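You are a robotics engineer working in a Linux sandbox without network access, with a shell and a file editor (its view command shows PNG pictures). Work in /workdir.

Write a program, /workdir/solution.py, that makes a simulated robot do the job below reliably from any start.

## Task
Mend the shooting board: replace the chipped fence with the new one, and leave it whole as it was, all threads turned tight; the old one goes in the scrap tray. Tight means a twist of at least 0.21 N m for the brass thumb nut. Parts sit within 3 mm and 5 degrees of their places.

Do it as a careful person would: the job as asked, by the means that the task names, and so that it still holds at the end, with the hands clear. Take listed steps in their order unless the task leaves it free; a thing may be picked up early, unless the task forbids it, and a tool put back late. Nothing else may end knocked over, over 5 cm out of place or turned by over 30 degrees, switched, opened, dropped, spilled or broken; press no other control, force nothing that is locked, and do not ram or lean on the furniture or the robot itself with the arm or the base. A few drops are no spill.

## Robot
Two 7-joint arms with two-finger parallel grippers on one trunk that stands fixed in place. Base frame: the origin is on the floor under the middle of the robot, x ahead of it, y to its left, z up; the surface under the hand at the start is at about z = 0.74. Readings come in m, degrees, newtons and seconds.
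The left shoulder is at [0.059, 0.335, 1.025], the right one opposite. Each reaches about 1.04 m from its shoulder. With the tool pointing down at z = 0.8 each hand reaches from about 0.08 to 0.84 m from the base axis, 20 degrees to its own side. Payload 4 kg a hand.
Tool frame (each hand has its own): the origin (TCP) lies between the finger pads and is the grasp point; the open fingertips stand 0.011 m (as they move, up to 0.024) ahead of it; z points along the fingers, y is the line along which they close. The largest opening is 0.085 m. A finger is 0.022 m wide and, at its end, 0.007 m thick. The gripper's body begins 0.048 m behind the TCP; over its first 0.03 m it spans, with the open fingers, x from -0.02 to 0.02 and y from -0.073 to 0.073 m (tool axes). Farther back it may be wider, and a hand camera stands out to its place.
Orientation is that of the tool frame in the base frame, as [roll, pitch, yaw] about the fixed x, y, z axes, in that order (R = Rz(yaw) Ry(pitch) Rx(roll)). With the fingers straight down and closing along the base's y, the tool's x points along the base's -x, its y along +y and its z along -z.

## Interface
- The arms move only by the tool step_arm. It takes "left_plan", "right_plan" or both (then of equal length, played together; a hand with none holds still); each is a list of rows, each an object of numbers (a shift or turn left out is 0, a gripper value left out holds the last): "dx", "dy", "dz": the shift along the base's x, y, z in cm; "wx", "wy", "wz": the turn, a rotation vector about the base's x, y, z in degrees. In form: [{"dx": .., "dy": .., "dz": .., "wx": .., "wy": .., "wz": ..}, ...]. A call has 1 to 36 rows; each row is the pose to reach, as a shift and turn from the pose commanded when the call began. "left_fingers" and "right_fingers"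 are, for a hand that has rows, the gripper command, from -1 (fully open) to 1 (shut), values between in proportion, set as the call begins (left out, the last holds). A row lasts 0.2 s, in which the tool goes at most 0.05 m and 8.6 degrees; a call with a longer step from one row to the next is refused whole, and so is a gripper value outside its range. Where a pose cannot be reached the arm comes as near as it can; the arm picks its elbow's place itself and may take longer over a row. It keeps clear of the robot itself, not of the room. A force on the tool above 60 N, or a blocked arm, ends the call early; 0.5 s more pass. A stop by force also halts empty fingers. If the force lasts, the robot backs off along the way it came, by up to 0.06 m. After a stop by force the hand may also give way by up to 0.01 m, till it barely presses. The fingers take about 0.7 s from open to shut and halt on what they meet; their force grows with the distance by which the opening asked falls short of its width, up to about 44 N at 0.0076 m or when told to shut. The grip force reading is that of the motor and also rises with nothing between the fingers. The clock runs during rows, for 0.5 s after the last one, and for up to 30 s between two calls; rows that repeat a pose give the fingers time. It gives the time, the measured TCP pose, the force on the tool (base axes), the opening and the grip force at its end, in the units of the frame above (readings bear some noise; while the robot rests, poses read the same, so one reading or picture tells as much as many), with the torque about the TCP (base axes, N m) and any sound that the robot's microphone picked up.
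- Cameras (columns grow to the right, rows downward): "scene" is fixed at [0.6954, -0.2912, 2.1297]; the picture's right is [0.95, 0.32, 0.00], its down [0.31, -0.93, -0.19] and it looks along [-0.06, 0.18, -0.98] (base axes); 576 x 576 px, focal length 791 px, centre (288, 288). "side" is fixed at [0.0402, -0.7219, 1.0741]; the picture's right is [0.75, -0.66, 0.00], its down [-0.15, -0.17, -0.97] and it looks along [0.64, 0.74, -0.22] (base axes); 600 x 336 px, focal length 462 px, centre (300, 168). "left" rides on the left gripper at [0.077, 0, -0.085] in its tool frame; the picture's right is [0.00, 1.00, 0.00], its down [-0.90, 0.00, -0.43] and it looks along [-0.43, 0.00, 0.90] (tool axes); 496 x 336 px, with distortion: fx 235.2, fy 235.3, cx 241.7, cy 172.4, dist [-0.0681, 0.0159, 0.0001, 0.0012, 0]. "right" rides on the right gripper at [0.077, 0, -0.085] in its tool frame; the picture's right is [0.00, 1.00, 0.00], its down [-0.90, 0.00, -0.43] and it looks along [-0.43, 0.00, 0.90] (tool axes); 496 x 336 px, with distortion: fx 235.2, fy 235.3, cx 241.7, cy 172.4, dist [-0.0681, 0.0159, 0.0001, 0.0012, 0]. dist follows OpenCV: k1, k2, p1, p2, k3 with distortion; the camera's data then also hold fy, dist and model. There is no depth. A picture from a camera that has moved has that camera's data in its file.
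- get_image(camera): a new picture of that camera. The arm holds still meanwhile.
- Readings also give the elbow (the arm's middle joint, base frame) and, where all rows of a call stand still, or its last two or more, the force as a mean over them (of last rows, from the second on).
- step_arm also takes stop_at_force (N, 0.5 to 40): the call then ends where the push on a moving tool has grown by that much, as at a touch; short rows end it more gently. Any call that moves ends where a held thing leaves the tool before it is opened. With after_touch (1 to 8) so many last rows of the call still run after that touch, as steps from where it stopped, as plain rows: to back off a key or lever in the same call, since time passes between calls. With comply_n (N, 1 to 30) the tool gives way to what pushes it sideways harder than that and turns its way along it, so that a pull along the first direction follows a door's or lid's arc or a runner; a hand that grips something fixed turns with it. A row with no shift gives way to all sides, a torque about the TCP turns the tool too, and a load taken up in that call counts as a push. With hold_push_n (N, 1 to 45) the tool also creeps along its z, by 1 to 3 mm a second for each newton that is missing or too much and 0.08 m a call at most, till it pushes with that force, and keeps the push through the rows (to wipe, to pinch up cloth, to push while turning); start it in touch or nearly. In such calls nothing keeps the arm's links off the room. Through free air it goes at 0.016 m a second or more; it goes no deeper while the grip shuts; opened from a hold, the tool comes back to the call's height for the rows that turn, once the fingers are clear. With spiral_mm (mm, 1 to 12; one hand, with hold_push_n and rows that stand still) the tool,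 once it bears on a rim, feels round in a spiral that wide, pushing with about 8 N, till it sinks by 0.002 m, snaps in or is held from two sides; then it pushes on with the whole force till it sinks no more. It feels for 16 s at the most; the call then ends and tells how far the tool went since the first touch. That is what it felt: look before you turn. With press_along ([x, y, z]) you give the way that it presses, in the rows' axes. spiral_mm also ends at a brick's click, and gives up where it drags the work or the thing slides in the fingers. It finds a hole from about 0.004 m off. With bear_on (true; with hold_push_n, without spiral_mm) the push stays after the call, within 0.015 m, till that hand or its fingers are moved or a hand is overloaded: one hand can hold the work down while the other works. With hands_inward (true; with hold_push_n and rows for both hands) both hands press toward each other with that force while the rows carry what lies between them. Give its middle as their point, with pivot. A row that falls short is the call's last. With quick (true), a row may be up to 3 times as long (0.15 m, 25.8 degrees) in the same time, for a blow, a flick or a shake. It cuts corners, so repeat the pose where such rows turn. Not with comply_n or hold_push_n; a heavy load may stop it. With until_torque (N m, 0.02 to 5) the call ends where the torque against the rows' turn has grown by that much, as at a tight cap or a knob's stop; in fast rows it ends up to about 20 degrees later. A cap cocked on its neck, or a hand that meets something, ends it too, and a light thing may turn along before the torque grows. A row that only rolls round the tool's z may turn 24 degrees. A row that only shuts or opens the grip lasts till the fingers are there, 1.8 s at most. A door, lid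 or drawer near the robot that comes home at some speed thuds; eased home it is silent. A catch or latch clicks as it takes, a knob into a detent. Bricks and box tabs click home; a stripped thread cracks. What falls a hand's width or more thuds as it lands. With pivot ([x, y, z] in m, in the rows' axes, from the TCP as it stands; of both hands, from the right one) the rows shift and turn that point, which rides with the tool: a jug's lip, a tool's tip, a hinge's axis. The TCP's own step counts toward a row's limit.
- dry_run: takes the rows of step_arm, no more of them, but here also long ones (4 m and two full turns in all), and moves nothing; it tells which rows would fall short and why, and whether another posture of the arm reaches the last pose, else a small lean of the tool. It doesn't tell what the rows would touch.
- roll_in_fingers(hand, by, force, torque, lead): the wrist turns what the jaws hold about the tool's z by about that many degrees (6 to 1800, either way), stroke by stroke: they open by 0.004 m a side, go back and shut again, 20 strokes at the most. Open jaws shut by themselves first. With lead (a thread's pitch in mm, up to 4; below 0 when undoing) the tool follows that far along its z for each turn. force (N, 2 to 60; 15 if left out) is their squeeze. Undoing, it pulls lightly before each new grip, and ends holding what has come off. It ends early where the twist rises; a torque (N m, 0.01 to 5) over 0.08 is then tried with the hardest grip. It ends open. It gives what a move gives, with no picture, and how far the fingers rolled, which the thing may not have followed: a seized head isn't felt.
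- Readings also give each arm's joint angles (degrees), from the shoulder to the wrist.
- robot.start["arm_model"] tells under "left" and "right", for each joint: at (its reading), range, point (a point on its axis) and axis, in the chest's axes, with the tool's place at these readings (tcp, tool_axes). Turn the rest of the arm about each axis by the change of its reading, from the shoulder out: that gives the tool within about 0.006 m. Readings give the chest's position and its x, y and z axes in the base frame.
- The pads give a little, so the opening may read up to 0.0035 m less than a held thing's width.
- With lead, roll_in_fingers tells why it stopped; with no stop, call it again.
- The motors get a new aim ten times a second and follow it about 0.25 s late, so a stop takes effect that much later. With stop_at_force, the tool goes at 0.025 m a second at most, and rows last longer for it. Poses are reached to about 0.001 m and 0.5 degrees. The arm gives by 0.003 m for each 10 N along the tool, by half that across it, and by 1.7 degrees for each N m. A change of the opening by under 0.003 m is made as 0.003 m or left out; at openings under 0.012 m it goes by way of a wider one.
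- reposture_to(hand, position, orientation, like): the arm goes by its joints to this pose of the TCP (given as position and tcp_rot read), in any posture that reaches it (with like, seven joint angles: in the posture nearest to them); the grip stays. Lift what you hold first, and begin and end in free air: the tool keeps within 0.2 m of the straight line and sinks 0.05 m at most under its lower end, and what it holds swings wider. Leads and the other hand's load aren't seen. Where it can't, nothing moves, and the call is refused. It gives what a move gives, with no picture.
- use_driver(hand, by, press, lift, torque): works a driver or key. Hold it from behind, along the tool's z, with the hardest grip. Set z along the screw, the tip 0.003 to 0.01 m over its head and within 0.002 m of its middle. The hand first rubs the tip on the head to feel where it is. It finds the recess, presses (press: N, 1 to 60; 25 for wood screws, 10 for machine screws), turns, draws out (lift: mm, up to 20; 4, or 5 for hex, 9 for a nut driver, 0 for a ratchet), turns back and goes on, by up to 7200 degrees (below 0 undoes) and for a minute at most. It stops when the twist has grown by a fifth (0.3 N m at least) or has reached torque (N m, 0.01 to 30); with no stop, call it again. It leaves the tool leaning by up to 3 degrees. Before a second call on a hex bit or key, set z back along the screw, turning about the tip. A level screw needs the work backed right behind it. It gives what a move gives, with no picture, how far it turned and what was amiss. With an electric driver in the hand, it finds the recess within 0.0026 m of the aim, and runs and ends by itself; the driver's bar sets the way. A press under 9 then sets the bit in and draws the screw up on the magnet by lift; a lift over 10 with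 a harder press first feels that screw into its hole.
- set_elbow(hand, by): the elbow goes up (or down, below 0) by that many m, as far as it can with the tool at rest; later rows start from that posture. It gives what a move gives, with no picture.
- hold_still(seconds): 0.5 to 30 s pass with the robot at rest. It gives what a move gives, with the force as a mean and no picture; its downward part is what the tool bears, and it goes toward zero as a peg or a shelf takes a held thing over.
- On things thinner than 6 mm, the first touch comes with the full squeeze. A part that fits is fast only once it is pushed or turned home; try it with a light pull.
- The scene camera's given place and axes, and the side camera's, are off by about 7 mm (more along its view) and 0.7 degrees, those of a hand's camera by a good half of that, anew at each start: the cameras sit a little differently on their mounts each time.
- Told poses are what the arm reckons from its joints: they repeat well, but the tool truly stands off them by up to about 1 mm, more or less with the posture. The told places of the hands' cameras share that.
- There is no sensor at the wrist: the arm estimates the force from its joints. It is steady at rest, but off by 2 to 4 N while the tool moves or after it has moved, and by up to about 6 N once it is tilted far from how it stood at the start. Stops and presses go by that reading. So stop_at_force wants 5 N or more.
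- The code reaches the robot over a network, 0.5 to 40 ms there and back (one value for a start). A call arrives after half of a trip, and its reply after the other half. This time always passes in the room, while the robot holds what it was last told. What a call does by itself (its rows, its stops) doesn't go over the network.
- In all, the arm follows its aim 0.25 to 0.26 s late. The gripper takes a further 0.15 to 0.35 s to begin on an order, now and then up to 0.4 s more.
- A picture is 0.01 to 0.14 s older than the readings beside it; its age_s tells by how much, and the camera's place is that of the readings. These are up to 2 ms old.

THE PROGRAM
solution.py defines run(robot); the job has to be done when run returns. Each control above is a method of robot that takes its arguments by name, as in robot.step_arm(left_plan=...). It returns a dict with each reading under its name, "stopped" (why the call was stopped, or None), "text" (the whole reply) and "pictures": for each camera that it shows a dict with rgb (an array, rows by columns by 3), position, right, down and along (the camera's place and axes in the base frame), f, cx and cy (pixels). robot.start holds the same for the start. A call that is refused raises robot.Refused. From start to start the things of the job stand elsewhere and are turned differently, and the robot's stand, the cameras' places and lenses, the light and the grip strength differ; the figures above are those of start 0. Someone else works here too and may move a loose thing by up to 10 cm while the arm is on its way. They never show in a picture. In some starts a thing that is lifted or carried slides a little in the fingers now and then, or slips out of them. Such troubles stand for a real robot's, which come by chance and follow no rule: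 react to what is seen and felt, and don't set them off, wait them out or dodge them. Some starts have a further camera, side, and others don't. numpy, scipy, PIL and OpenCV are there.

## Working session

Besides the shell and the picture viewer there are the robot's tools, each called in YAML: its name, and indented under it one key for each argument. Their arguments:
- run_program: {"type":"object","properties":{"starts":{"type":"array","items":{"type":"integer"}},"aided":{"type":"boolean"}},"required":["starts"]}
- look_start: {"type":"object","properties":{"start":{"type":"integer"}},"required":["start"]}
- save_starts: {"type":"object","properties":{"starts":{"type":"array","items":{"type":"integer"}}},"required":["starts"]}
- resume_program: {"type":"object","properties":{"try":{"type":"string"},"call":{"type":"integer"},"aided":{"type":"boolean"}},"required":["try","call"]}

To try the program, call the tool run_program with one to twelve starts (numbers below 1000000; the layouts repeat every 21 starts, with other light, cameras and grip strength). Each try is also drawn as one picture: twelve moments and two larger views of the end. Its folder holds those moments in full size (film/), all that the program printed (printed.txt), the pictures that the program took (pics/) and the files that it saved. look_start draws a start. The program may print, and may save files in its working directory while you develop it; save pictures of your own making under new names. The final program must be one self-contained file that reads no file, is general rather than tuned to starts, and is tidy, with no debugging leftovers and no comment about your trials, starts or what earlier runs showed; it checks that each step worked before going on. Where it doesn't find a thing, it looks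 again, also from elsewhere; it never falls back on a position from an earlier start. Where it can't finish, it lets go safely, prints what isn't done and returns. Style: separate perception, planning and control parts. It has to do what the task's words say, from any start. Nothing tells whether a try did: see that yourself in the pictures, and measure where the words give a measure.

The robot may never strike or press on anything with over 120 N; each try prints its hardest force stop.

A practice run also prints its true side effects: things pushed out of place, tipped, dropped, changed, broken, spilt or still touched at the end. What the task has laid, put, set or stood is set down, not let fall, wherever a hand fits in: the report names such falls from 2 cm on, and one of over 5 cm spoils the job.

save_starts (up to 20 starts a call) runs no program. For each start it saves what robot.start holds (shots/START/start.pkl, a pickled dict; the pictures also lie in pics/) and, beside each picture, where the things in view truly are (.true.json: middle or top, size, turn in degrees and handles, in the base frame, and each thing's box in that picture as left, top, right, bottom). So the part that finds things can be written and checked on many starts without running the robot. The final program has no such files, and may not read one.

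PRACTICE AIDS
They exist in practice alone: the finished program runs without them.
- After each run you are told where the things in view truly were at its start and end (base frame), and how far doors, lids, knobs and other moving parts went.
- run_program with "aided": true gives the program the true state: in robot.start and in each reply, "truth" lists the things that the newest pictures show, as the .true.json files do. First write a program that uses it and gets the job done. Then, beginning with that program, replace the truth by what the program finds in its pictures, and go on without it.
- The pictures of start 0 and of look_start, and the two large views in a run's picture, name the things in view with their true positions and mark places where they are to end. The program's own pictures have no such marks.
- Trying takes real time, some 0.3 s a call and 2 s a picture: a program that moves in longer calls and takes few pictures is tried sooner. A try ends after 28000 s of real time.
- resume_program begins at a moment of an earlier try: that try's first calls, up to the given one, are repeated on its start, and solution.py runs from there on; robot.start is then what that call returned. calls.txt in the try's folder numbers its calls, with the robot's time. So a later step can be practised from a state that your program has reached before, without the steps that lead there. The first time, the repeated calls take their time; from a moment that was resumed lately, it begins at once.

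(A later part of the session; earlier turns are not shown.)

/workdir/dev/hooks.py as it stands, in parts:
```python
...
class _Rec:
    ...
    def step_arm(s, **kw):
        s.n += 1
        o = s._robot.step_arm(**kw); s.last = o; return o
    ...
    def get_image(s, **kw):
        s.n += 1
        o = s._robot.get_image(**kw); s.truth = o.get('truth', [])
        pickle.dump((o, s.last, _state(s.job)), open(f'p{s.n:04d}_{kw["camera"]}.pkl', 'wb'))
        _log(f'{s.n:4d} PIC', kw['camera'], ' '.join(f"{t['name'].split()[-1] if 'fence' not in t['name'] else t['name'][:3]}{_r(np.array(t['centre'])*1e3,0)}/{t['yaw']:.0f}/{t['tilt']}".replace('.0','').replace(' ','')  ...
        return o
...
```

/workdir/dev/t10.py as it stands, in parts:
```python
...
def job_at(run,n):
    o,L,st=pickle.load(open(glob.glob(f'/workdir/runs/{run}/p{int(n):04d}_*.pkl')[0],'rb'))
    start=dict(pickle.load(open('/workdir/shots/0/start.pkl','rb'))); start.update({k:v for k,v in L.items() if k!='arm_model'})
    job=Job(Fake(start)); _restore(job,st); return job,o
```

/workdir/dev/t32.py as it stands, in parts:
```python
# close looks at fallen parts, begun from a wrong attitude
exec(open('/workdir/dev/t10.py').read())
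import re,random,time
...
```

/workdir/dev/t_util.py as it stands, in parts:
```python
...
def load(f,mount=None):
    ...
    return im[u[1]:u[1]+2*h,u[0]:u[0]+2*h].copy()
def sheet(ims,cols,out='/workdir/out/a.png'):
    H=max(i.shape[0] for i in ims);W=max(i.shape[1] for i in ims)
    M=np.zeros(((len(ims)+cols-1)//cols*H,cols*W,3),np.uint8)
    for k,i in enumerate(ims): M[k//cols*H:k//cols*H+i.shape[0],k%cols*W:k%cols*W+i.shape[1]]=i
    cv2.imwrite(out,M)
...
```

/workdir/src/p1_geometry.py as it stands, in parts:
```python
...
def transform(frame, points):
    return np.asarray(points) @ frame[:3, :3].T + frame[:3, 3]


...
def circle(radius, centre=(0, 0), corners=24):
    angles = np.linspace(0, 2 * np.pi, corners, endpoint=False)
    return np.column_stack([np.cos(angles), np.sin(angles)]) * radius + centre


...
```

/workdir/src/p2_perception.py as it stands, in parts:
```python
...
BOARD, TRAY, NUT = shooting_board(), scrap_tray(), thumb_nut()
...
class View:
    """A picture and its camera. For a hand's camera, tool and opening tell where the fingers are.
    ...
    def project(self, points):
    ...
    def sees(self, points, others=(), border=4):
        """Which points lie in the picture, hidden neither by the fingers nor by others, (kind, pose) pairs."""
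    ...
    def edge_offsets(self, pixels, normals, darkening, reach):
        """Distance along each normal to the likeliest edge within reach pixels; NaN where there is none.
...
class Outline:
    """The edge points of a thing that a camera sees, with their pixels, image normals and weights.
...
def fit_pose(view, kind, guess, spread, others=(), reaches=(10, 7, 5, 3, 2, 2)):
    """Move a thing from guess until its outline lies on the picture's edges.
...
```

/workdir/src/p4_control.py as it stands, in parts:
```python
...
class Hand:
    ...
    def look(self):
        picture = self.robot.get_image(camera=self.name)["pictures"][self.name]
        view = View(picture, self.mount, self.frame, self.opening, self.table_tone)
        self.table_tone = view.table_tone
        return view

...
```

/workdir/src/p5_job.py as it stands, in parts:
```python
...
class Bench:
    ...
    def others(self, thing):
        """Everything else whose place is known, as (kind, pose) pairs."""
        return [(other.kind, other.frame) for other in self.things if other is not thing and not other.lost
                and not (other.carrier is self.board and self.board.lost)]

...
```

```bash
cd /workdir && cat > dev/t43.py <<'EOF'
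import re,glob,sys
for f in sorted(glob.glob('runs/*/log.txt')):
    rows=[]
    for l in open(f):
        m=re.match(r'\s*(\d+) \d+s r (\S+) n\d+ p\[(.*?)\] h(\S+) e\[(.*?)\] F\[(.*?)\] Tz(\S+) o(\S+)/(\d+) q\[(.*?)\]',l)
        if not m: continue
        e=[float(x) for x in m[5].split(',')]
        if ('release<unscrew' in m[2] or 'release<tighten' in m[2] or m[2].startswith('swing_to')) and abs(e[2])>1.8:
            rows.append((m[1],m[2][:22],m[4],e[:3],m[6],m[10]))
    if rows:
        print(f,len(rows))
        for r in rows[:4]: print('   ',*r)
EOF
python3 dev/t43.py | tail -90; grep -n "^ *14[0-5]" runs/038_start126/calls.txt | cut -c1-300; python3 - <<'EOF'
import pickle
s=pickle.load(open('/workdir/shots/0/start.pkl','rb'))
for j in s['arm_model']['right']['joints'] if 'joints' in s['arm_model']['right'] else []: print(j)
print(s['arm_model']['right'].keys())
EOF
```

```text
runs/019_start4/log.txt 1
    411 set_fingers<release<ti -70 [-0.7, 0.1, -2.9] 0.3,-0.8,0.5 5,61,-56,70,50,73,-130
runs/033_start76/log.txt 3
    495 set_fingers<release<ti 268 [0.5, -0.0, 2.9] -1.6,0.2,-0.9 8,65,-56,56,50,79,-145
    496 swing_to<tighten<fit_n 148 [0.4, 0.1, 2.2] -1.6,0.6,-1.0 4,76,-84,56,75,92,87
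    502 set_fingers<release<ti -41 [0.0, -0.1, 2.1] -1.6,0.3,-0.5 6,68,-65,56,58,83,-97
runs/038_start126/log.txt 2
    133 swing_to<unscrew<take_ -59 [0.2, 0.9, 2.1] -1.4,-1.0,-0.7 43,78,90,34,-70,93,-65
    143 set_fingers<release<un 101 [0.7, 0.5, 4.9] -2.1,-0.8,-1.1 28,73,70,35,-79,96,104
runs/038_start87/log.txt 1
    159 swing_to<unscrew<take_ -31 [-0.5, -0.8, -2.1] 0.3,-1.2,0.6 39,78,89,34,-74,86,-35
runs/038_start90/log.txt 1
    464 swing_to<tighten<fit_n 76 [0.3, -0.4, 1.9] 0.5,1.0,0.7 -3,78,-76,31,61,82,49
runs/038_start96/log.txt 1
    112 set_fingers<release<un 87 [-0.5, 0.0, -2.4] 1.3,-1.5,1.1 13,71,43,26,-55,88,92
runs/038_start97/log.txt 1
    513 set_fingers<release<ti -71 [0.1, -0.5, -2.4] 0.2,1.0,0.3 7,64,-53,57,48,76,-123
140:140 338.2 s step_arm
141:141 339.1 s step_arm
142:142 341.8 s step_arm
143:143 344.3 s step_arm
144:144 348.1 s step_arm
145:145 349.5 s step_arm
dict_keys(['at', 'range', 'point', 'axis', 'slides', 'tcp', 'tool_axes'])
```

```bash
cd /workdir && cat > solution.py <<'EOF'
def run(robot):
    print(robot.start["text"])
    for i in range(3):
        r = robot.hold_still(seconds=1)
        print(r["right_position"], r["right_force"], r["right_joint angles"], r["right_elbow"])
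    r = robot.get_image(camera="right")
    r = robot.step_arm(right_plan=[{"dz": 0}] * 3)
    print(r["text"])
    r = robot.get_image(camera="scene")
EOF
ls runs/038_start126 | head; cat runs/038_start126/printed.txt | tail -3
```

```text
calls.txt
film
film.png
log.txt
p0004_right.pkl
p0006_right.pkl
p0008_right.pkl
p0010_right.pkl
p0012_right.pkl
p0014_right.pkl
Trouble: the fingers did not close on the nut.
Not done: take off the far nut; take off the clamping bar; take off the chipped fence; lay the chipped fence in the scrap tray; fit the new fence; fit the clamping bar; screw on and tighten the far nut; screw on and tighten the near nut; check the mended board.
sim 545.3 calls 259 real 543
```

resume_program:
  try: "038_start126"
  call: 142
  aided: true

```text
start 126: the program ran to its end; ended at 348 s after 6 calls; force stops 0; side effects: shoot nut1 is still touched; picture: runs/039_start126/film.png
truly, at the start (base frame, m): new fence middle [0.644, -0.346, 0.752], turned -10.0 degrees; clamping bar middle [0.67, -0.085, 0.803], turned -90.0 degrees; brass thumb nut middle [0.62, -0.085, 0.818], turned -90.0 degrees; brass thumb nut middle [0.72, -0.085, 0.818], turned -90.0 degrees; chipped fence middle [0.67, -0.085, 0.784], turned -90.0 degrees; scrap tray top [0.645, 0.247, 0.746], turned -90.0 degrees; scrap tray middle [0.645, 0.247, 0.756], turned -90.0 degrees; shooting board middle [0.64, -0.015, 0.781], turned -90.0 degrees
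truly, at the end (base frame, m): new fence middle [0.644, -0.346, 0.752], turned -10.0 degrees; clamping bar middle [0.671, -0.084, 0.803], turned -90.0 degrees; brass thumb nut middle [0.632, -0.014, 0.78], turned 44.0 degrees; brass thumb nut middle [0.721, -0.083, 0.83], turned -13.0 degrees; chipped fence middle [0.671, -0.084, 0.784], turned -90.0 degrees; scrap tray top [0.645, 0.247, 0.746], turned -90.0 degrees; shooting board middle [0.641, -0.015, 0.781], turned -90.0 degrees; shooting board leaflet middle [0.905, -0.043, 0.873], turned -85.0 degrees; scrap tray middle [0.645, 0.247, 0.756], turned -90.0 degrees
time: 341.8
left_position: [0.3839, 0.3352, 1.0356]
left_tcp_rot: [179.8, 15.1, -0.3]
left_force: [-0.9, 0.1, -0.4]
left_ft_torque: [0.03, -0.03, -0.03]
left_opening: 0.0851
left_gripper_force: 0.0
left_joint angles: [-18.0, 16.2, -22.3, 92.9, 4.8, 87.3, -4.9]
left_elbow: [0.1669, 0.371, 1.43]
right_position: [0.7216, -0.0885, 0.8504]
right_tcp_rot: [179.6, -15.4, 100.9]
right_force: [-4.5, -0.3, 4.1]
right_ft_torque: [0.06, -0.29, -0.31]
right_opening: 0.0296
right_gripper_force: 34.5
right_joint angles: [28.1, 73.5, 70.4, 35.0, -79.8, 96.4, 104.2]
right_elbow: [0.422, -0.148, 1.139]
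right joints allow a turn about the tool's z of: [280.0, -70.0]
chest position: [-0.0002, -0.0, 1.0249]
chest axes: [[1.0, 0.0, 0.0002], [0.0, 1.0, 0.0], [-0.0002, 0.0, 1.0]]
[0.7217, -0.0885, 0.8504] [-3.6, -0.2, 3.4] [28.1, 73.5, 70.4, 34.9, -79.8, 96.5, 104.2] [0.422, -0.148, 1.139]
[0.7218, -0.0885, 0.8504] [-3.6, 0.0, 3.1] [28.1, 73.5, 70.4, 34.9, -79.8, 96.4, 104.2] [0.422, -0.148, 1.139]
[0.7219, -0.0886, 0.8504] [-3.2, -0.2, 3.2] [28.1, 73.5, 70.4, 34.9, -79.8, 96.4, 104.2] [0.422, -0.148, 1.139]
time: 347.5
left_position: [0.384, 0.3352, 1.0355]
left_tcp_rot: [179.8, 15.1, -0.3]
left_force: [-0.8, 0.1, -0.4]
left_mean force: [-0.81, 0.11, -0.4]
left_ft_torque: [0.04, -0.03, -0.03]
left_opening: 0.0851
left_gripper_force: 0.0
left_joint angles: [-18.0, 16.2, -22.3, 92.9, 4.8, 87.3, -4.9]
left_elbow: [0.1669, 0.371, 1.43]
right_position: [0.7219, -0.0886, 0.8504]
right_tcp_rot: [179.6, -15.4, 100.9]
right_force: [-3.3, -0.1, 3.2]
right_mean force: [-3.14, -0.12, 3.19]
right_ft_torque: [0.08, -0.33, -0.32]
right_opening: 0.0296
right_gripper_force: 34.1
right_joint angles: [28.1, 73.5, 70.4, 34.9, -79.8, 96.4, 104.2]
right_elbow: [0.422, -0.148, 1.139]
right joints allow a turn about the tool's z of: [280.0, -70.0]
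chest position: [-0.0001, -0.0, 1.0249]
chest axes: [[1.0, 0.0, 0.0001], [0.0, 1.0, 0.0], [-0.0001, 0.0, 1.0]]
```

```bash
cd /workdir && grep -n "Trouble" runs/038_start96/log.txt runs/037_start96/log.txt | head; grep -n -B12 -m2 "the board has moved" runs/038_start96/log.txt | cut -c1-230; grep -n "def fit_pose" -A70 src/p2_perception.py; grep -n "class Fit" -A32 src/p2_perception.py
```

```text
runs/038_start96/log.txt:446:!!!! Trouble('the board has moved')
runs/038_start96/log.txt:493:!!!! Trouble('the board has moved')
runs/038_start96/log.txt:536:!!!! Trouble('the board has moved')
runs/038_start96/log.txt:579:!!!! Trouble('the board has moved')
runs/038_start96/log.txt:622:!!!! Trouble('the board has moved')
runs/037_start96/log.txt:432:!!!! Trouble('the board has moved')
434- 339 584s r travel<slide_on<start_thread n10 p[764.1,-186.2,870.0] h12 e[0.3,0.0,-0.1,0.0,0.1,0.1] F[0.5,-0.5,0.2] Tz-0.06 o29.6/32 q[11,54,0,54,0,56,0]  
435- 340 PIC right new[721,-185,784]/-90/0 bar[720,-185,803]/-90/0 nut[681,-115,780]/35/0 nut[770,-185,850]/-71/0 chi[695,146,758]/-90/0 board[690,-115,781]/-90/0 tray[695,147,756]/-90/0
436-       fit see_load thumb nut s0.89 c1.00/0.00 m[767.4,-185.6,849.1] y12.1 t0 d[-0.2,-0.2,-0.4,0.0,-0.0,0.0]
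437-       fit see_board shooting board s0.90 c1.00/0.00 m[687.0,-116.1,755.8] y0.0 t0 d[-0.3,-0.3,-0.2,-0.1,-0.0,0.0]
438- 341 586s r move<line_up<slide_on n5 p[763.5,-186.7,853.8] h12 e[-0.0,-0.1,-0.6,-0.1,0.1,0.1] F[0.1,-0.3,1.0] Tz0.08 o29.6/33 q[11,55,0,56,0,54,1]  
439- 342 PIC right new[721,-185,784]/-90/0 bar[720,-185,803]/-90/0 nut[681,-115,780]/35/0 nut[770,-185,833]/-71/0 chi[695,146,758]/-90/0 board[690,-115,781]/-90/0 tray[695,147,756]/-90/0
440-       fit see_load thumb nut s0.94 c1.00/0.00 m[767.3,-186.0,833.3] y12.1 t0 d[0.4,0.0,0.4,0.0,0.0,-0.0]
441-       fit see_board shooting board s0.58 c1.00/0.00 m[687.0,-116.1,755.8] y0.0 t0 d[-0.0,-0.1,-0.2,-0.0,0.0,-0.0]
442- 343 586s r lift<line_up<slide_on n1 p[763.6,-186.7,854.3] h12 e[0.1,0.0,-0.1,-0.1,0.1,0.1] F[0.2,-0.3,1.1] Tz0.08 o29.6/33 q[11,55,0,56,0,54,1]  
443- 344 588s r move<lift<line_up n5 p[763.3,-186.8,869.7] h12 e[-0.2,-0.1,-0.3,-0.1,0.1,0.1] F[0.7,-0.2,0.1] Tz-0.3 o29.6/33 q[11,54,0,55,0,56,0]  
444- 345 PIC right new[721,-185,784]/-90/0 bar[720,-185,803]/-90/0 nut[681,-115,780]/35/0 nut[770,-185,849]/-71/0 chi[695,146,758]/-90/0 board[690,-115,781]/-90/0 tray[695,147,756]/-90/0
445-       fit see_load thumb nut s0.92 c1.00/0.00 m[766.7,-186.0,848.8] y12.1 t0 d[-0.3,0.1,-0.4,-0.0,-0.0,0.0]
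446:!!!! Trouble('the board has moved')
--
481- 370 623s r move<line_up<slide_on n5 p[763.9,-187.2,852.8] h12 e[0.1,-0.5,0.0,0.1,-0.2,-0.1] F[0.8,-0.3,0.2] Tz0.05 o29.6/32 q[11,54,0,56,0,53,0]  
482- 371 PIC right new[721,-185,784]/-90/0 bar[720,-185,803]/-90/0 nut[681,-115,780]/35/0 nut[770,-186,833]/-101/1 chi[695,146,758]/-90/0 board[690,-115,781]/-90/0 tray[695,147,756]/-90/0
483-       fit see_load thumb nut s0.94 c1.00/0.00 m[767.3,-186.5,833.6] y11.8 t0 d[0.1,0.2,0.1,0.0,0.0,0.0]
484-       fit see_board shooting board s0.65 c1.00/0.00 m[686.8,-116.2,756.0] y0.0 t0 d[-0.3,-0.1,0.0,-0.0,0.0,-0.0]
485- 372 624s r move<line_up<slide_on n2 p[763.5,-186.1,852.8] h12 e[0.1,0.3,0.1,-0.2,-0.2,-0.3] F[0.7,-1.3,-0.3] Tz0.03 o29.6/33 q[11,55,0,56,0,53,0]  
486- 373 PIC right new[721,-185,784]/-90/0 bar[720,-185,803]/-90/0 nut[681,-115,780]/35/0 nut[769,-185,833]/-101/0 chi[695,146,758]/-90/0 board[690,-115,781]/-90/0 tray[695,147,756]/-90/0
487-       fit see_load thumb nut s0.97 c1.00/0.00 m[766.6,-185.8,833.3] y11.8 t0 d[-0.3,-0.3,-0.2,0.0,-0.0,0.0]
488-       fit see_board shooting board s0.59 c1.00/0.00 m[686.9,-116.0,756.0] y0.0 t0 d[0.1,0.2,-0.0,-0.0,0.0,-0.0]
489- 374 625s r lift<line_up<slide_on n1 p[763.4,-186.1,852.8] h12 e[-0.1,0.0,0.0,-0.2,-0.2,-0.3] F[0.6,-1.3,-0.3] Tz0.03 o29.6/32 q[11,55,0,56,0,53,0]  
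490- 375 627s r move<lift<line_up n5 p[763.9,-186.2,868.9] h12 e[0.4,-0.1,-0.0,-0.2,-0.2,-0.4] F[0.2,-0.9,-1.9] Tz-0.19 o29.6/33 q[11,54,0,54,0,55,0]  
491- 376 PIC right new[721,-185,784]/-90/0 bar[720,-185,803]/-90/0 nut[681,-115,780]/35/0 nut[770,-185,849]/-101/0 chi[695,146,758]/-90/0 board[690,-115,781]/-90/0 tray[695,147,756]/-90/0
492-       fit see_load thumb nut s0.91 c1.00/0.00 m[767.0,-185.7,849.0] y11.7 t0 d[0.0,0.3,-0.4,-0.0,0.0,-0.0]
493:!!!! Trouble('the board has moved')
262:def fit_pose(view, kind, guess, spread, others=(), reaches=(10, 7, 5, 3, 2, 2)):
263-    """Move a thing from guess until its outline lies on the picture's edges.
264-
265-    spread is how far the guess may be off: along and about the thing's own x, y and z.
266-    """
267-    axes = np.kron(np.eye(2), guess[:3, :3].T)
268-    prior = axes.T @ np.diag(1 / np.square(spread)) @ axes
269-    frame = guess
270-    for reach in reaches:
271-        outline = Outline(view, kind, frame, others)
272-        points, weights = outline.points, outline.weights
273-        if len(points) < 12:
274-            return Fit(frame)
275-        offsets = view.edge_offsets(outline.pixels, outline.normals, outline.creases, reach)
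276-        found, offsets = np.isfinite(offsets), np.nan_to_num(offsets)
277-        pull = np.column_stack([((view.project(points + 1e-5 * axis) - outline.pixels) * outline.normals).sum(axis=1)
278-                                for axis in np.eye(3)]) / 1e-5
279-        jacobian = np.hstack([pull, np.radians(np.cross(points - place_of(frame), pull))])
280-        step, strayed = np.zeros(6), difference(frame, guess)
281-        for scale in (reach / 2, reach / 4, reach / 6):
282-            trust = found * weights / (1 + ((offsets - jacobian @ step) / scale) ** 2) ** 2 / (reach / 3) ** 2
283-            covariance = np.linalg.inv(jacobian.T @ (trust[:, None] * jacobian) + prior)
284-            step = covariance @ (jacobian.T @ (trust * offsets) - prior @ strayed)
285-        frame = displaced(frame, step)
286-    on_edge = found & (np.abs(offsets - jacobian @ step) < 0.9)
287-    groups = (outline.lengthwise, ~outline.lengthwise) if kind.period else (weights > 0,)
288-    supports = [weights[on_edge & group].sum() / max(weights[group].sum(), 6.0) for group in groups]
289-    return Fit(frame, covariance, supports, *outline.colour_shares(view, others))
290-
291-
292-def best_fit(fits):
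293-    return max(fits, key=lambda fit: fit.merit, default=Fit(None))
294-
295-
296-def in_line_with_its_like(view, kind, points, others):
297-    """Which points are seen in line with another thing of the same size, which is not to be taken for this one."""
298-    eye, in_line = place_of(view.camera), np.zeros(len(points), bool)
299-    for other, frame in others:
300-        if other.length == kind.length:
301-            in_line |= other.shape.blocks(frame, eye, 2 * points - eye, 0.002)
302-    return in_line
303-
304-
305-def likely_places(view, kind, top, others, count=3):
306-    """Positions and yaws, best first, where the colours at this height match a thing seen from above."""
307-    cell = 0.004 if kind.width > 0.1 else 0.002
308-    xs, ys = np.arange(*WORK_AREA[0], cell), np.arange(*WORK_AREA[1], cell)
309-    grid = np.stack(np.meshgrid(xs, ys, [top], indexing="ij"), axis=-1).reshape(-1, 3)
310-    slabs = [slab for slab in kind.shape.solids if slab.weight > 0]
311-    votes = {}
312-    for colour in {slab.colour for slab in slabs}:
313-        vote = view.colour_at(grid, colour)
314-        vote[vote > 0] *= ~in_line_with_its_like(view, kind, grid[vote > 0], others)
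315-        votes[colour] = vote.reshape(len(xs), len(ys))
316-    half = int(np.hypot(kind.length, kind.width) / 2 / cell) + 6
317-    best, best_yaw = np.full((len(xs), len(ys)), -np.inf), np.zeros((len(xs), len(ys)))
318-    for yaw in np.arange(0, max(kind.period, 1), 5.0):
319-        score = 0
320-        for colour, vote in votes.items():
321-            inside = np.zeros((2 * half + 1, 2 * half + 1), np.uint8)
322-            for slab in slabs:
323-                corners = slab.polygon @ spin("z", yaw)[:2, :2].T / cell + half
324-                if slab.colour == colour:
325-                    cv2.fillConvexPoly(inside, np.rint(corners[:, ::-1] * 16).astype(np.int32), 1, shift=4)
326-            around = cv2.dilate(inside, np.ones((9, 9), np.uint8)) - inside
327-            kernel = (inside / inside.sum() - 0.5 * around / around.sum()).astype(np.float32)
328-            score = score + cv2.filter2D(vote, -1, kernel, borderType=cv2.BORDER_CONSTANT) / len(votes)
329-        best_yaw[score > best] = yaw
330-        best = np.maximum(best, score)
331-    places = []
332-    while len(places) < count and best.max() > max(0.1, 0.6 * places[0][2] if places else 0):
205:class Fit:
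206-    """A fitted pose and its covariance, with the shares of its lengthwise and crosswise outline that lie on
207-    edges, of its lit faces that have the thing's colour and of its surroundings that have it too."""
208-
209-    def __init__(self, frame, covariance=np.eye(6), supports=(0.0,), colour=0.0, spill=0.0):
210-        self.frame, self.covariance, self.colour, self.spill = frame, covariance, colour, spill
211-        self.support, self.lengthwise_support = min(supports), supports[0]
212-        self.good = self.support > (0.6 if colour > 0.5 else 0.8)
213-        self.merit = self.support + 0.5 * (colour - spill)
214-
215-
216-class Outline:
217-    """The edge points of a thing that a camera sees, with their pixels, image normals and weights.
218-
219-    At creases, which shiny brass has not, a shaded face lies beyond the edge along the normal.
220-    """
221-
222-    def __init__(self, view, kind, frame, others):
223-        shape, eye = kind.shape, place_of(view.camera)
224-        facing = np.einsum("nfk,nk->nf", shape.faces, transform(inverse(frame), eye) - shape.points) > 0
225-        keep = facing.any(axis=1) & ~(shape.rounded & facing.all(axis=1)) & (shape.weights > 0)
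226-        points = transform(frame, shape.points[keep])
227-        keep[keep] = view.sees(points, others) & ~shape.blocks(frame, eye, points, -0.0003)
228-        facing, sharp, spans = facing[keep], shape.sharp[keep], shape.spans[keep] @ frame[:3, :3].T
229-        self.points = transform(frame, shape.points[keep])
230-        self.pixels = view.project(self.points)
231-        tangents = view.project(self.points + 1e-4 * shape.tangents[keep] @ frame[:3, :3].T) - self.pixels
232-        normals = tangents[:, ::-1] * (-1, 1) / np.maximum(np.linalg.norm(tangents, axis=1), 1e-9)[:, None]
233-        breadths = np.column_stack([((view.project(self.points + spans[:, face]) - self.pixels) * normals).sum(axis=1)
234-                                    for face in (0, 1)])
235-        upness = shape.faces[keep] @ frame[2, :3]
236-        lit = facing & (upness > 0.4)
237-        blurred = sharp & (facing & (np.abs(breadths) > 0.4) & (np.abs(breadths) < 3)).any(axis=1)
```

```bash
cd /workdir && cat dev/t10.py; cat dev/show.py; grep -h "fit see_board" runs/03[3478]*/log.txt | awk '{print $5}' | sort | uniq -c | head -20; grep "fit see_board" runs/03[3478]*/log.txt | grep -E " s0\.[0-6]" | cut -c1-170 | head -40
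```

```text
import pickle,glob,numpy as np,os,sys
os.chdir('/tmp')
src=''.join(open(f).read() for f in sorted(glob.glob('/workdir/src/p*.py')))+'\nFIRST,LAST,STATE,CALL0=0,99,"",0\n'+open('/workdir/dev/hooks.py').read()
exec(compile(src,'core','exec'))
class Fake:
    Refused=RuntimeError
    def __init__(s,start): s.start=start; s.n=0; s.last=start
def job_at(run,n):
    o,L,st=pickle.load(open(glob.glob(f'/workdir/runs/{run}/p{int(n):04d}_*.pkl')[0],'rb'))
    start=dict(pickle.load(open('/workdir/shots/0/start.pkl','rb'))); start.update({k:v for k,v in L.items() if k!='arm_model'})
    job=Job(Fake(start)); _restore(job,st); return job,o
# show.py run cols scale [crop x0,y0,x1,y1] calls...
import sys
exec(open('/workdir/dev/t_util.py').read())
run,cols,sc=sys.argv[1],int(sys.argv[2]),float(sys.argv[3])
args=sys.argv[4:]; crop=None
if ',' in args[0]: crop=list(map(int,args[0].split(','))); args=args[1:]
ims=[]
for a in args:
    f=glob.glob(f'/workdir/runs/{run}/p{int(a):04d}_*.pkl')[0]
    v=load(f); im=v.rgb[...,::-1].astype(np.uint8)
    if crop: im=im[crop[1]:crop[3],crop[0]:crop[2]]
    im=cv2.resize(im,None,fx=sc,fy=sc,interpolation=cv2.INTER_CUBIC)
    cv2.putText(im,a,(5,16),0,0.5,(0,255,255),1); ims.append(im)
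sheet(ims,cols)
      1 s0.03
      1 s0.04
      1 s0.05
      1 s0.11
      2 s0.16
      1 s0.52
      2 s0.55
      1 s0.57
      1 s0.58
      1 s0.59
      1 s0.62
      1 s0.64
      1 s0.65
      1 s0.67
      1 s0.69
      2 s0.72
      1 s0.73
      1 s0.75
      5 s0.76
      5 s0.77
runs/033_start74/log.txt:       fit see_board shooting board s0.16 c0.23/0.35 m[692.9,-165.9,756.2] y1.9 t0 d[1.3,0.9,0.2,0.0,0.0,-0.2]
runs/033_start75/log.txt:       fit see_board shooting board s0.67 c1.00/0.00 m[690.8,-114.4,756.0] y-0.4 t0 d[-0.4,-0.2,0.0,-0.0,0.0,0.0]
runs/033_start76/log.txt:       fit see_board shooting board s0.11 c0.40/0.51 m[618.4,54.8,755.8] y1.4 t0 d[1.4,-0.7,-0.2,-0.1,-0.0,-0.1]
runs/033_start76/log.txt:       fit see_board shooting board s0.05 c0.39/0.51 m[560.5,24.0,755.9] y-2.5 t0 d[-2.3,0.8,-0.1,-0.0,-0.0,1.3]
runs/033_start79/log.txt:       fit see_board shooting board s0.04 c0.58/0.00 m[690.4,-182.8,756.1] y-0.2 t0 d[-3.2,0.6,0.1,-0.1,0.0,-4.6]
runs/033_start80/log.txt:       fit see_board shooting board s0.03 c0.69/0.00 m[645.0,-98.1,756.0] y3.2 t0 d[-8.3,-1.7,-0.0,-0.0,-0.0,1.9]
runs/033_start81/log.txt:       fit see_board shooting board s0.16 c0.21/0.06 m[646.6,14.6,755.9] y-0.6 t0 d[1.6,0.9,-0.1,-0.1,-0.0,-1.8]
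runs/034_start96/log.txt:       fit see_board shooting board s0.64 c1.00/0.00 m[686.7,-116.0,755.9] y-0.1 t0 d[-0.1,0.2,-0.1,-0.0,0.0,-0.0]
runs/037_start96/log.txt:       fit see_board shooting board s0.55 c1.00/0.00 m[685.9,-116.4,756.0] y-0.4 t0 d[-0.3,0.6,-0.0,-0.0,0.0,-0.0]
runs/037_start96/log.txt:       fit see_board shooting board s0.69 c1.00/0.00 m[686.0,-116.7,756.0] y-0.3 t0 d[-0.1,0.3,-0.0,-0.0,0.0,-0.0]
runs/038_start96/log.txt:       fit see_board shooting board s0.58 c1.00/0.00 m[687.0,-116.1,755.8] y0.0 t0 d[-0.0,-0.1,-0.2,-0.0,0.0,-0.0]
runs/038_start96/log.txt:       fit see_board shooting board s0.65 c1.00/0.00 m[686.8,-116.2,756.0] y0.0 t0 d[-0.3,-0.1,0.0,-0.0,0.0,-0.0]
runs/038_start96/log.txt:       fit see_board shooting board s0.59 c1.00/0.00 m[686.9,-116.0,756.0] y0.0 t0 d[0.1,0.2,-0.0,-0.0,0.0,-0.0]
runs/038_start96/log.txt:       fit see_board shooting board s0.55 c1.00/0.00 m[686.9,-115.6,756.0] y0.0 t0 d[0.1,0.2,-0.0,0.0,0.0,-0.0]
runs/038_start96/log.txt:       fit see_board shooting board s0.57 c1.00/0.00 m[686.7,-116.0,756.0] y-0.0 t0 d[-0.6,-0.1,0.0,-0.0,0.0,-0.0]
runs/038_start96/log.txt:       fit see_board shooting board s0.52 c1.00/0.00 m[686.8,-116.0,756.0] y0.0 t0 d[-0.3,-0.0,0.0,0.0,0.0,0.0]
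runs/038_start96/log.txt:       fit see_board shooting board s0.62 c1.00/0.00 m[686.9,-115.6,755.8] y0.0 t0 d[-0.0,0.4,-0.2,-0.0,0.0,-0.0]
```

```bash
cd /workdir && cat > dev/t44.py <<'EOF'
exec(open('/workdir/dev/t10.py').read())
import sys
run,n=sys.argv[1],sys.argv[2]
job,o=job_at(run,n)
b=job.bench; h=job.right.hand
pic=o['pictures']['right']
view=View(pic,h.mount,h.frame,h.opening,h.table_tone)
fit=fit_pose(view,BOARD,b.board.frame,(0.004,0.004,0.001,0.25,0.25,2),b.others(b.board))
ol=Outline(view,BOARD,fit.frame,b.others(b.board))
off=view.edge_offsets(ol.pixels,ol.normals,ol.creases,2)
on=np.isfinite(off)&(np.abs(np.nan_to_num(off))<0.9)
for g in (ol.lengthwise,~ol.lengthwise): print(ol.weights[g].sum(),ol.weights[g&on].sum(),g.sum())
print(fit.support, np.sqrt(np.diag(fit.covariance)))
im=cv2.resize(pic['rgb'][...,::-1].copy(),None,fx=2.5,fy=2.5,interpolation=cv2.INTER_CUBIC)
for p,k,l in zip(ol.pixels,on,ol.lengthwise):
    cv2.circle(im,tuple(np.rint((p+0.5)*2.5-0.5).astype(int)),2,((0,255,0) if l else (255,255,0)) if k else ((0,0,255) if l else (255,0,255)),-1)
cv2.imwrite('/workdir/out/a.png',im)
EOF
python3 dev/t44.py 038_start96 342
```

```text
20.0 19.0 23
23.86 14.5 170
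0.6077116512992456 [0.00027082 0.0006267  0.00074119 0.22625042 0.23315219 0.11596077]
```

View /workdir/out/a.png

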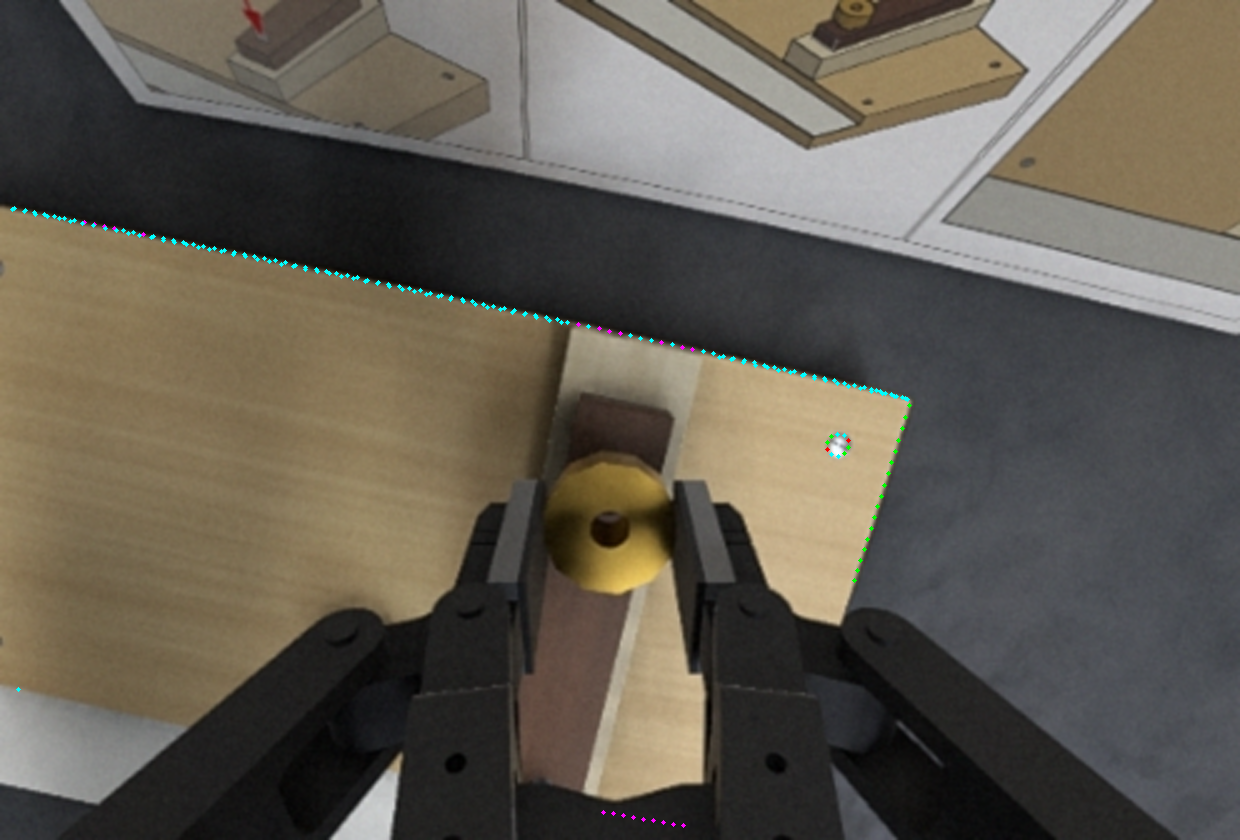

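```bash
cd /workdir && grep -n "class View" -A95 src/p2_perception.py; grep -n "def hand_points" -B25 -A22 src/p*.py | cut -d- -f2- | head -90
```

```text
118:class View:
119-    """A picture and its camera. For a hand's camera, tool and opening tell where the fingers are.
120-
121-    Colours are judged against the table's; where the picture shows too little of it, against table_tone.
122-    """
123-
124-    def __init__(self, picture, mount=np.eye(4), tool=None, opening=None, table_tone=None):
125-        self.rgb = picture["rgb"].astype(np.float32)
126-        self.told = pose(picture["position"])
127-        axes = np.column_stack([picture["right"], picture["down"], picture["along"]])
128-        self.told[:3, :3] = Rotation.from_matrix(axes).as_matrix()
129-        self.camera = self.told @ mount
130-        self.focal = np.array([picture["f"], picture.get("fy", picture["f"])])
131-        self.centre = np.array([picture["cx"], picture["cy"]]) - 0.5
132-        self.distortion = picture.get("dist", (0, 0, 0, 0, 0))
133-        self.tool, self.opening = tool, opening
134-        red, green, blue = np.moveaxis((self.rgb / 255) ** GAMMA, 2, 0)    # blur moves no edge in linear light
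135-        self.opponent = np.dstack([(red + green + blue) / 3, red - green, (red + green) / 2 - blue])
136-        smooth = cv2.GaussianBlur(self.rgb, (0, 0), 1.0) + 4
137-        tones = np.log(np.dstack([smooth.mean(axis=2), smooth[..., 0] / smooth[..., 1],
138-                                  smooth[..., 1] / smooth[..., 2]]))
139-        self.table_tone = coolest_dim_tone(tones)
140-        if table_tone is not None and (self.table_tone - table_tone)[1:].sum() > 0.06:
141-            self.table_tone = table_tone
142-        errors = np.array([(tones - self.table_tone - tone) / PALETTE_SPREAD for tone in PALETTE.values()])
143-        glare = (smooth.max(axis=2) > 245) & np.isin(list(PALETTE), GLARING)[:, None, None]
144-        errors[glare] = np.maximum(errors[glare], 0) * (0, 1, 1)    # glare only ever takes colour away
145-        misfits = (errors ** 2).sum(axis=3)
146-        self.masks = dict(zip(PALETTE, misfits - misfits.min(axis=0) < 1.0))
147-
148-    def project(self, points):
149-        local = transform(inverse(self.camera), points)
150-        depth = np.maximum(local[:, 2], 1e-3)
151-        x, y = np.clip(local[:, 0] / depth, -2, 2), np.clip(local[:, 1] / depth, -2, 2)
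152-        k1, k2, p1, p2, k3 = self.distortion
153-        r2 = x * x + y * y
154-        radial = 1 + r2 * (k1 + r2 * (k2 + r2 * k3))
155-        return np.column_stack([x * radial + 2 * p1 * x * y + p2 * (r2 + 2 * x * x),
156-                                y * radial + 2 * p2 * x * y + p1 * (r2 + 2 * y * y)]) * self.focal + self.centre
157-
158-    def sees(self, points, others=(), border=4):
159-        """Which points lie in the picture, hidden neither by the fingers nor by others, (kind, pose) pairs."""
160-        pixels, eye = self.project(points), place_of(self.camera)
161-        seen = np.all((pixels > border) & (pixels < np.array(self.rgb.shape[1::-1]) - 1 - border), axis=1)
162-        if self.tool is not None and seen.any():
163-            to_tool = inverse(self.tool)
164-            local = transform(to_tool, points[seen])
165-            seen[seen] = ~np.any([slab.blocks(transform(to_tool, eye), local, 0.001)
166-                                  for slab in finger_slabs(self.opening)], axis=0)
167-        for kind, frame in others:
168-            seen &= ~kind.shape.blocks(frame, eye, points, 0.0015)
169-        return seen
170-
171-    def colour_at(self, points, colour, others=()):
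172-        """For each point 1 if it has the colour, -1 if it has another, 0 if it cannot be seen."""
173-        seen = self.sees(points, others, border=1)
174-        column, row = np.rint(self.project(points[seen])).astype(int).T
175-        votes = np.zeros(len(points), np.float32)
176-        votes[seen] = 2.0 * self.masks[colour][row, column] - 1
177-        return votes
178-
179-    def edge_offsets(self, pixels, normals, darkening, reach):
180-        """Distance along each normal to the likeliest edge within reach pixels; NaN where there is none.
181-
182-        Where darkening is set, only edges count that get darker along the normal.
183-        """
184-        steps = np.arange(-reach - 2, reach + 2.01, 0.5)
185-        tangents = normals[:, ::-1] * (1, -1)
186-        profiles = 0
187-        for aside in (-1, 0, 1):
188-            grid = ((pixels + aside * tangents)[:, None] + steps[:, None] * normals[:, None]).astype(np.float32)
189-            profiles = profiles + cv2.remap(self.opponent, grid[..., 0], grid[..., 1], cv2.INTER_CUBIC,
190-                                            borderMode=cv2.BORDER_REPLICATE) / 3
191-        slope = (profiles[:, 3:-1] + profiles[:, 4:] - profiles[:, 1:-3] - profiles[:, :-4]) / 3
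192-        to_grey_levels = 255 / GAMMA * np.maximum(profiles[..., 0].mean(axis=1), 0.005) ** (1 / GAMMA - 1)
193-        strength = np.linalg.norm(slope, axis=2) * to_grey_levels[:, None]
194-        strength[darkening[:, None] & (slope[..., 0] > 0)] = 0
195-        before, here, after = strength[:, :-2], strength[:, 1:-1], strength[:, 2:]
196-        steps = steps[3:-3]
197-        merit = np.where((here > before) & (here >= after) & (here > 3.0),
198-                         np.sqrt(here) * np.exp(-(steps / reach) ** 2), 0)
199-        rows, best = np.arange(len(pixels)), merit.argmax(axis=1)
200-        before, here, after = before[rows, best], here[rows, best], after[rows, best]
201-        offsets = steps[best] + 0.25 * (after - before) / np.maximum(2 * here - before - after, 1e-6)
202-        return np.where(merit[rows, best] > 0, offsets, np.nan)
203-
204-
205-class Fit:
206-    """A fitted pose and its covariance, with the shares of its lengthwise and crosswise outline that lie on
207-    edges, of its lit faces that have the thing's colour and of its surroundings that have it too."""
208-
209-    def __init__(self, frame, covariance=np.eye(6), supports=(0.0,), colour=0.0, spill=0.0):
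210-        self.frame, self.covariance, self.colour, self.spill = frame, covariance, colour, spill
211-        self.support, self.lengthwise_support = min(supports), supports[0]
212-        self.good = self.support > (0.6 if colour > 0.5 else 0.8)
213-        self.merit = self.support + 0.5 * (colour - spill)
19-
20-
21-def heading_of(tool):
22-    return bearing(tool[:, 1]) + 90
23-
24-
25-def tool_round(point, heading, lean, width, sink=GRIP_SINK):
26-    """The tool pose with the pads on both sides of a point and their lowest corner sink below it."""
27-    reach = (fingertip(width) - GRIP_DEPTH) * np.cos(np.radians(lean)) + 0.011 * np.sin(np.radians(abs(lean)))
28-    return tool_pose(point + UP * (reach - sink), heading, lean)
29-
30-
31-@functools.lru_cache(maxsize=None)
32-def _hand_points(millimetres):
33-    body = [Slab(oblong(0.04, 0.146), -0.078, -0.048), Slab(oblong(0.08, 0.1), -0.14, -0.078),
34-            Slab(oblong(0.1, 0.1), -0.3, -0.14), Slab(rectangle(0.04, 0.1, -0.045, 0.045), -0.11, -0.07)]
35-    grids = []
36-    for slabs, spacing in ((finger_slabs(millimetres / 1000), 0.008), (body[:1], 0.01), (body[1:], 0.025)):
37-        for slab in slabs:
38-            ticks = [np.linspace(low, high, int(np.ceil((high - low) / spacing)) + 1)
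39-                     for low, high in zip(slab.corners.min(axis=0), slab.corners.max(axis=0))]
40-            grids.append(np.stack(np.meshgrid(*ticks), axis=-1).reshape(-1, 3))
41-    return np.vstack(grids)
42-
43-
src/p3_planning.py:44:def hand_points(*openings):
45-    """Points that fill the fingers at these openings, the gripper's body and its camera, in the tool frame."""
46-    return np.vstack([_hand_points(round(opening * 1000)) for opening in openings])
47-
48-
49-class Arm:
50-    """What one arm can reach."""
51-
52-    def __init__(self, start, name):
53-        model = start["arm_model"][name]
54-        chest = pose(start["chest position"])
55-        chest[:3, :3] = np.array(start["chest axes"]).T
56-        self.shoulder, elbow, wrist = transform(chest, model["point"])[[1, 3, 5]]
57-        self.span = np.linalg.norm(elbow - self.shoulder) + np.linalg.norm(wrist - elbow) - 0.02
58-        self.wrist_to_tcp = np.linalg.norm(transform(chest, model["tcp"]) - wrist)
59-        self.roll_sign = -np.sign(np.dot(model["axis"][6], model["tool_axes"][2]))
60-
61-    def reaches(self, tool):
62-        wrist = transform(tool, (0, 0, -self.wrist_to_tcp))
63-        across = max(0.0, 0.15 - wrist[1] * np.sign(self.shoulder[1]))    # the trunk is in the way there
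64-        return wrist[0] > 0.15 + min(0.8 * across, 0.2) and 0.3 < np.linalg.norm(wrist - self.shoulder) <= self.span
65-
66-    def can_work(self, tool):
```

```bash
cd /workdir && grep -n "def finger_slabs" -B3 -A22 src/p*.py | cut -d- -f3- ; cat > dev/t45.py <<'EOF'
exec(open('/workdir/dev/t10.py').read())
import sys
ims=[]
for run,n in [('038_start96',342),('038_start96',4),('038_start96',16),('038_start126',67)]+[('038_start96',int(g.split('/p')[-1][:4])) for g in sorted(glob.glob('/workdir/runs/038_start96/p0*_right.pkl'))[20:34:7]]:
    job,o=job_at(run,n)
    h=job.right.hand
    pic=o['pictures']['right']
    view=View(pic,h.mount,h.frame,h.opening,h.table_tone)
    im=np.clip((pic['rgb'][...,::-1]/255.)**0.6*255,0,255).astype(np.uint8)
    im=cv2.resize(im,None,fx=1.4,fy=1.4,interpolation=cv2.INTER_CUBIC)
    g=np.stack(np.meshgrid(np.linspace(-1.2,1.2,70),np.linspace(-0.8,0.8,48),[1.0]),-1).reshape(-1,3)*0.3
    P=transform(view.camera,g); s=view.sees(P); px=view.project(P)
    for p in px[~s]: cv2.circle(im,tuple(np.rint(p*1.4).astype(int)),1,(0,0,255),-1)
    ims.append(im)
cv2.imwrite('/workdir/out/a.png',np.vstack([np.hstack(ims[i:i+2]) for i in (0,2,4)]))
EOF
python3 dev/t45.py
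```

```text
    return np.sqrt(0.0573 ** 2 - (opening / 2 - 0.0054) ** 2) - 0.0328


src/p2_perception.py:95:def finger_slabs(opening):
    """Generous boxes round both fingers, in the tool frame."""
    gap, tip = opening / 2, fingertip(opening)
    slabs = []
    for depth, inner, outer, back, front in ((0.011, gap, gap + 0.008, tip - 0.038, tip),
                                             (0.008, gap + 0.004, gap + 0.019, -0.06, tip - 0.014),
                                             (0.019, gap / 2 + 0.005, gap + 0.013, -0.08, tip - 0.042),
                                             (0.014, gap, gap + 0.036, -0.06, tip - 0.047),
                                             (0.014, gap, 0.075, -0.09, tip - 0.058)):
        slabs += [Slab(rectangle(-depth, depth, inner, outer), back, front),
                  Slab(rectangle(-depth, depth, -outer, -inner), back, front)]
    return slabs


def coolest_dim_tone(tones):
    """The tone of the table top, which is dim and cooler in colour than anything on it."""
    dim = tones[(tones[..., 0] > np.log(35)) & (tones[..., 0] < np.log(110))]
    if not len(dim):
        return np.array([np.log(60), 0, 0])
    warmth = dim[:, 1] + dim[:, 2]
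    return np.median(dim[warmth < np.percentile(warmth, 15) + 0.1], axis=0)
```

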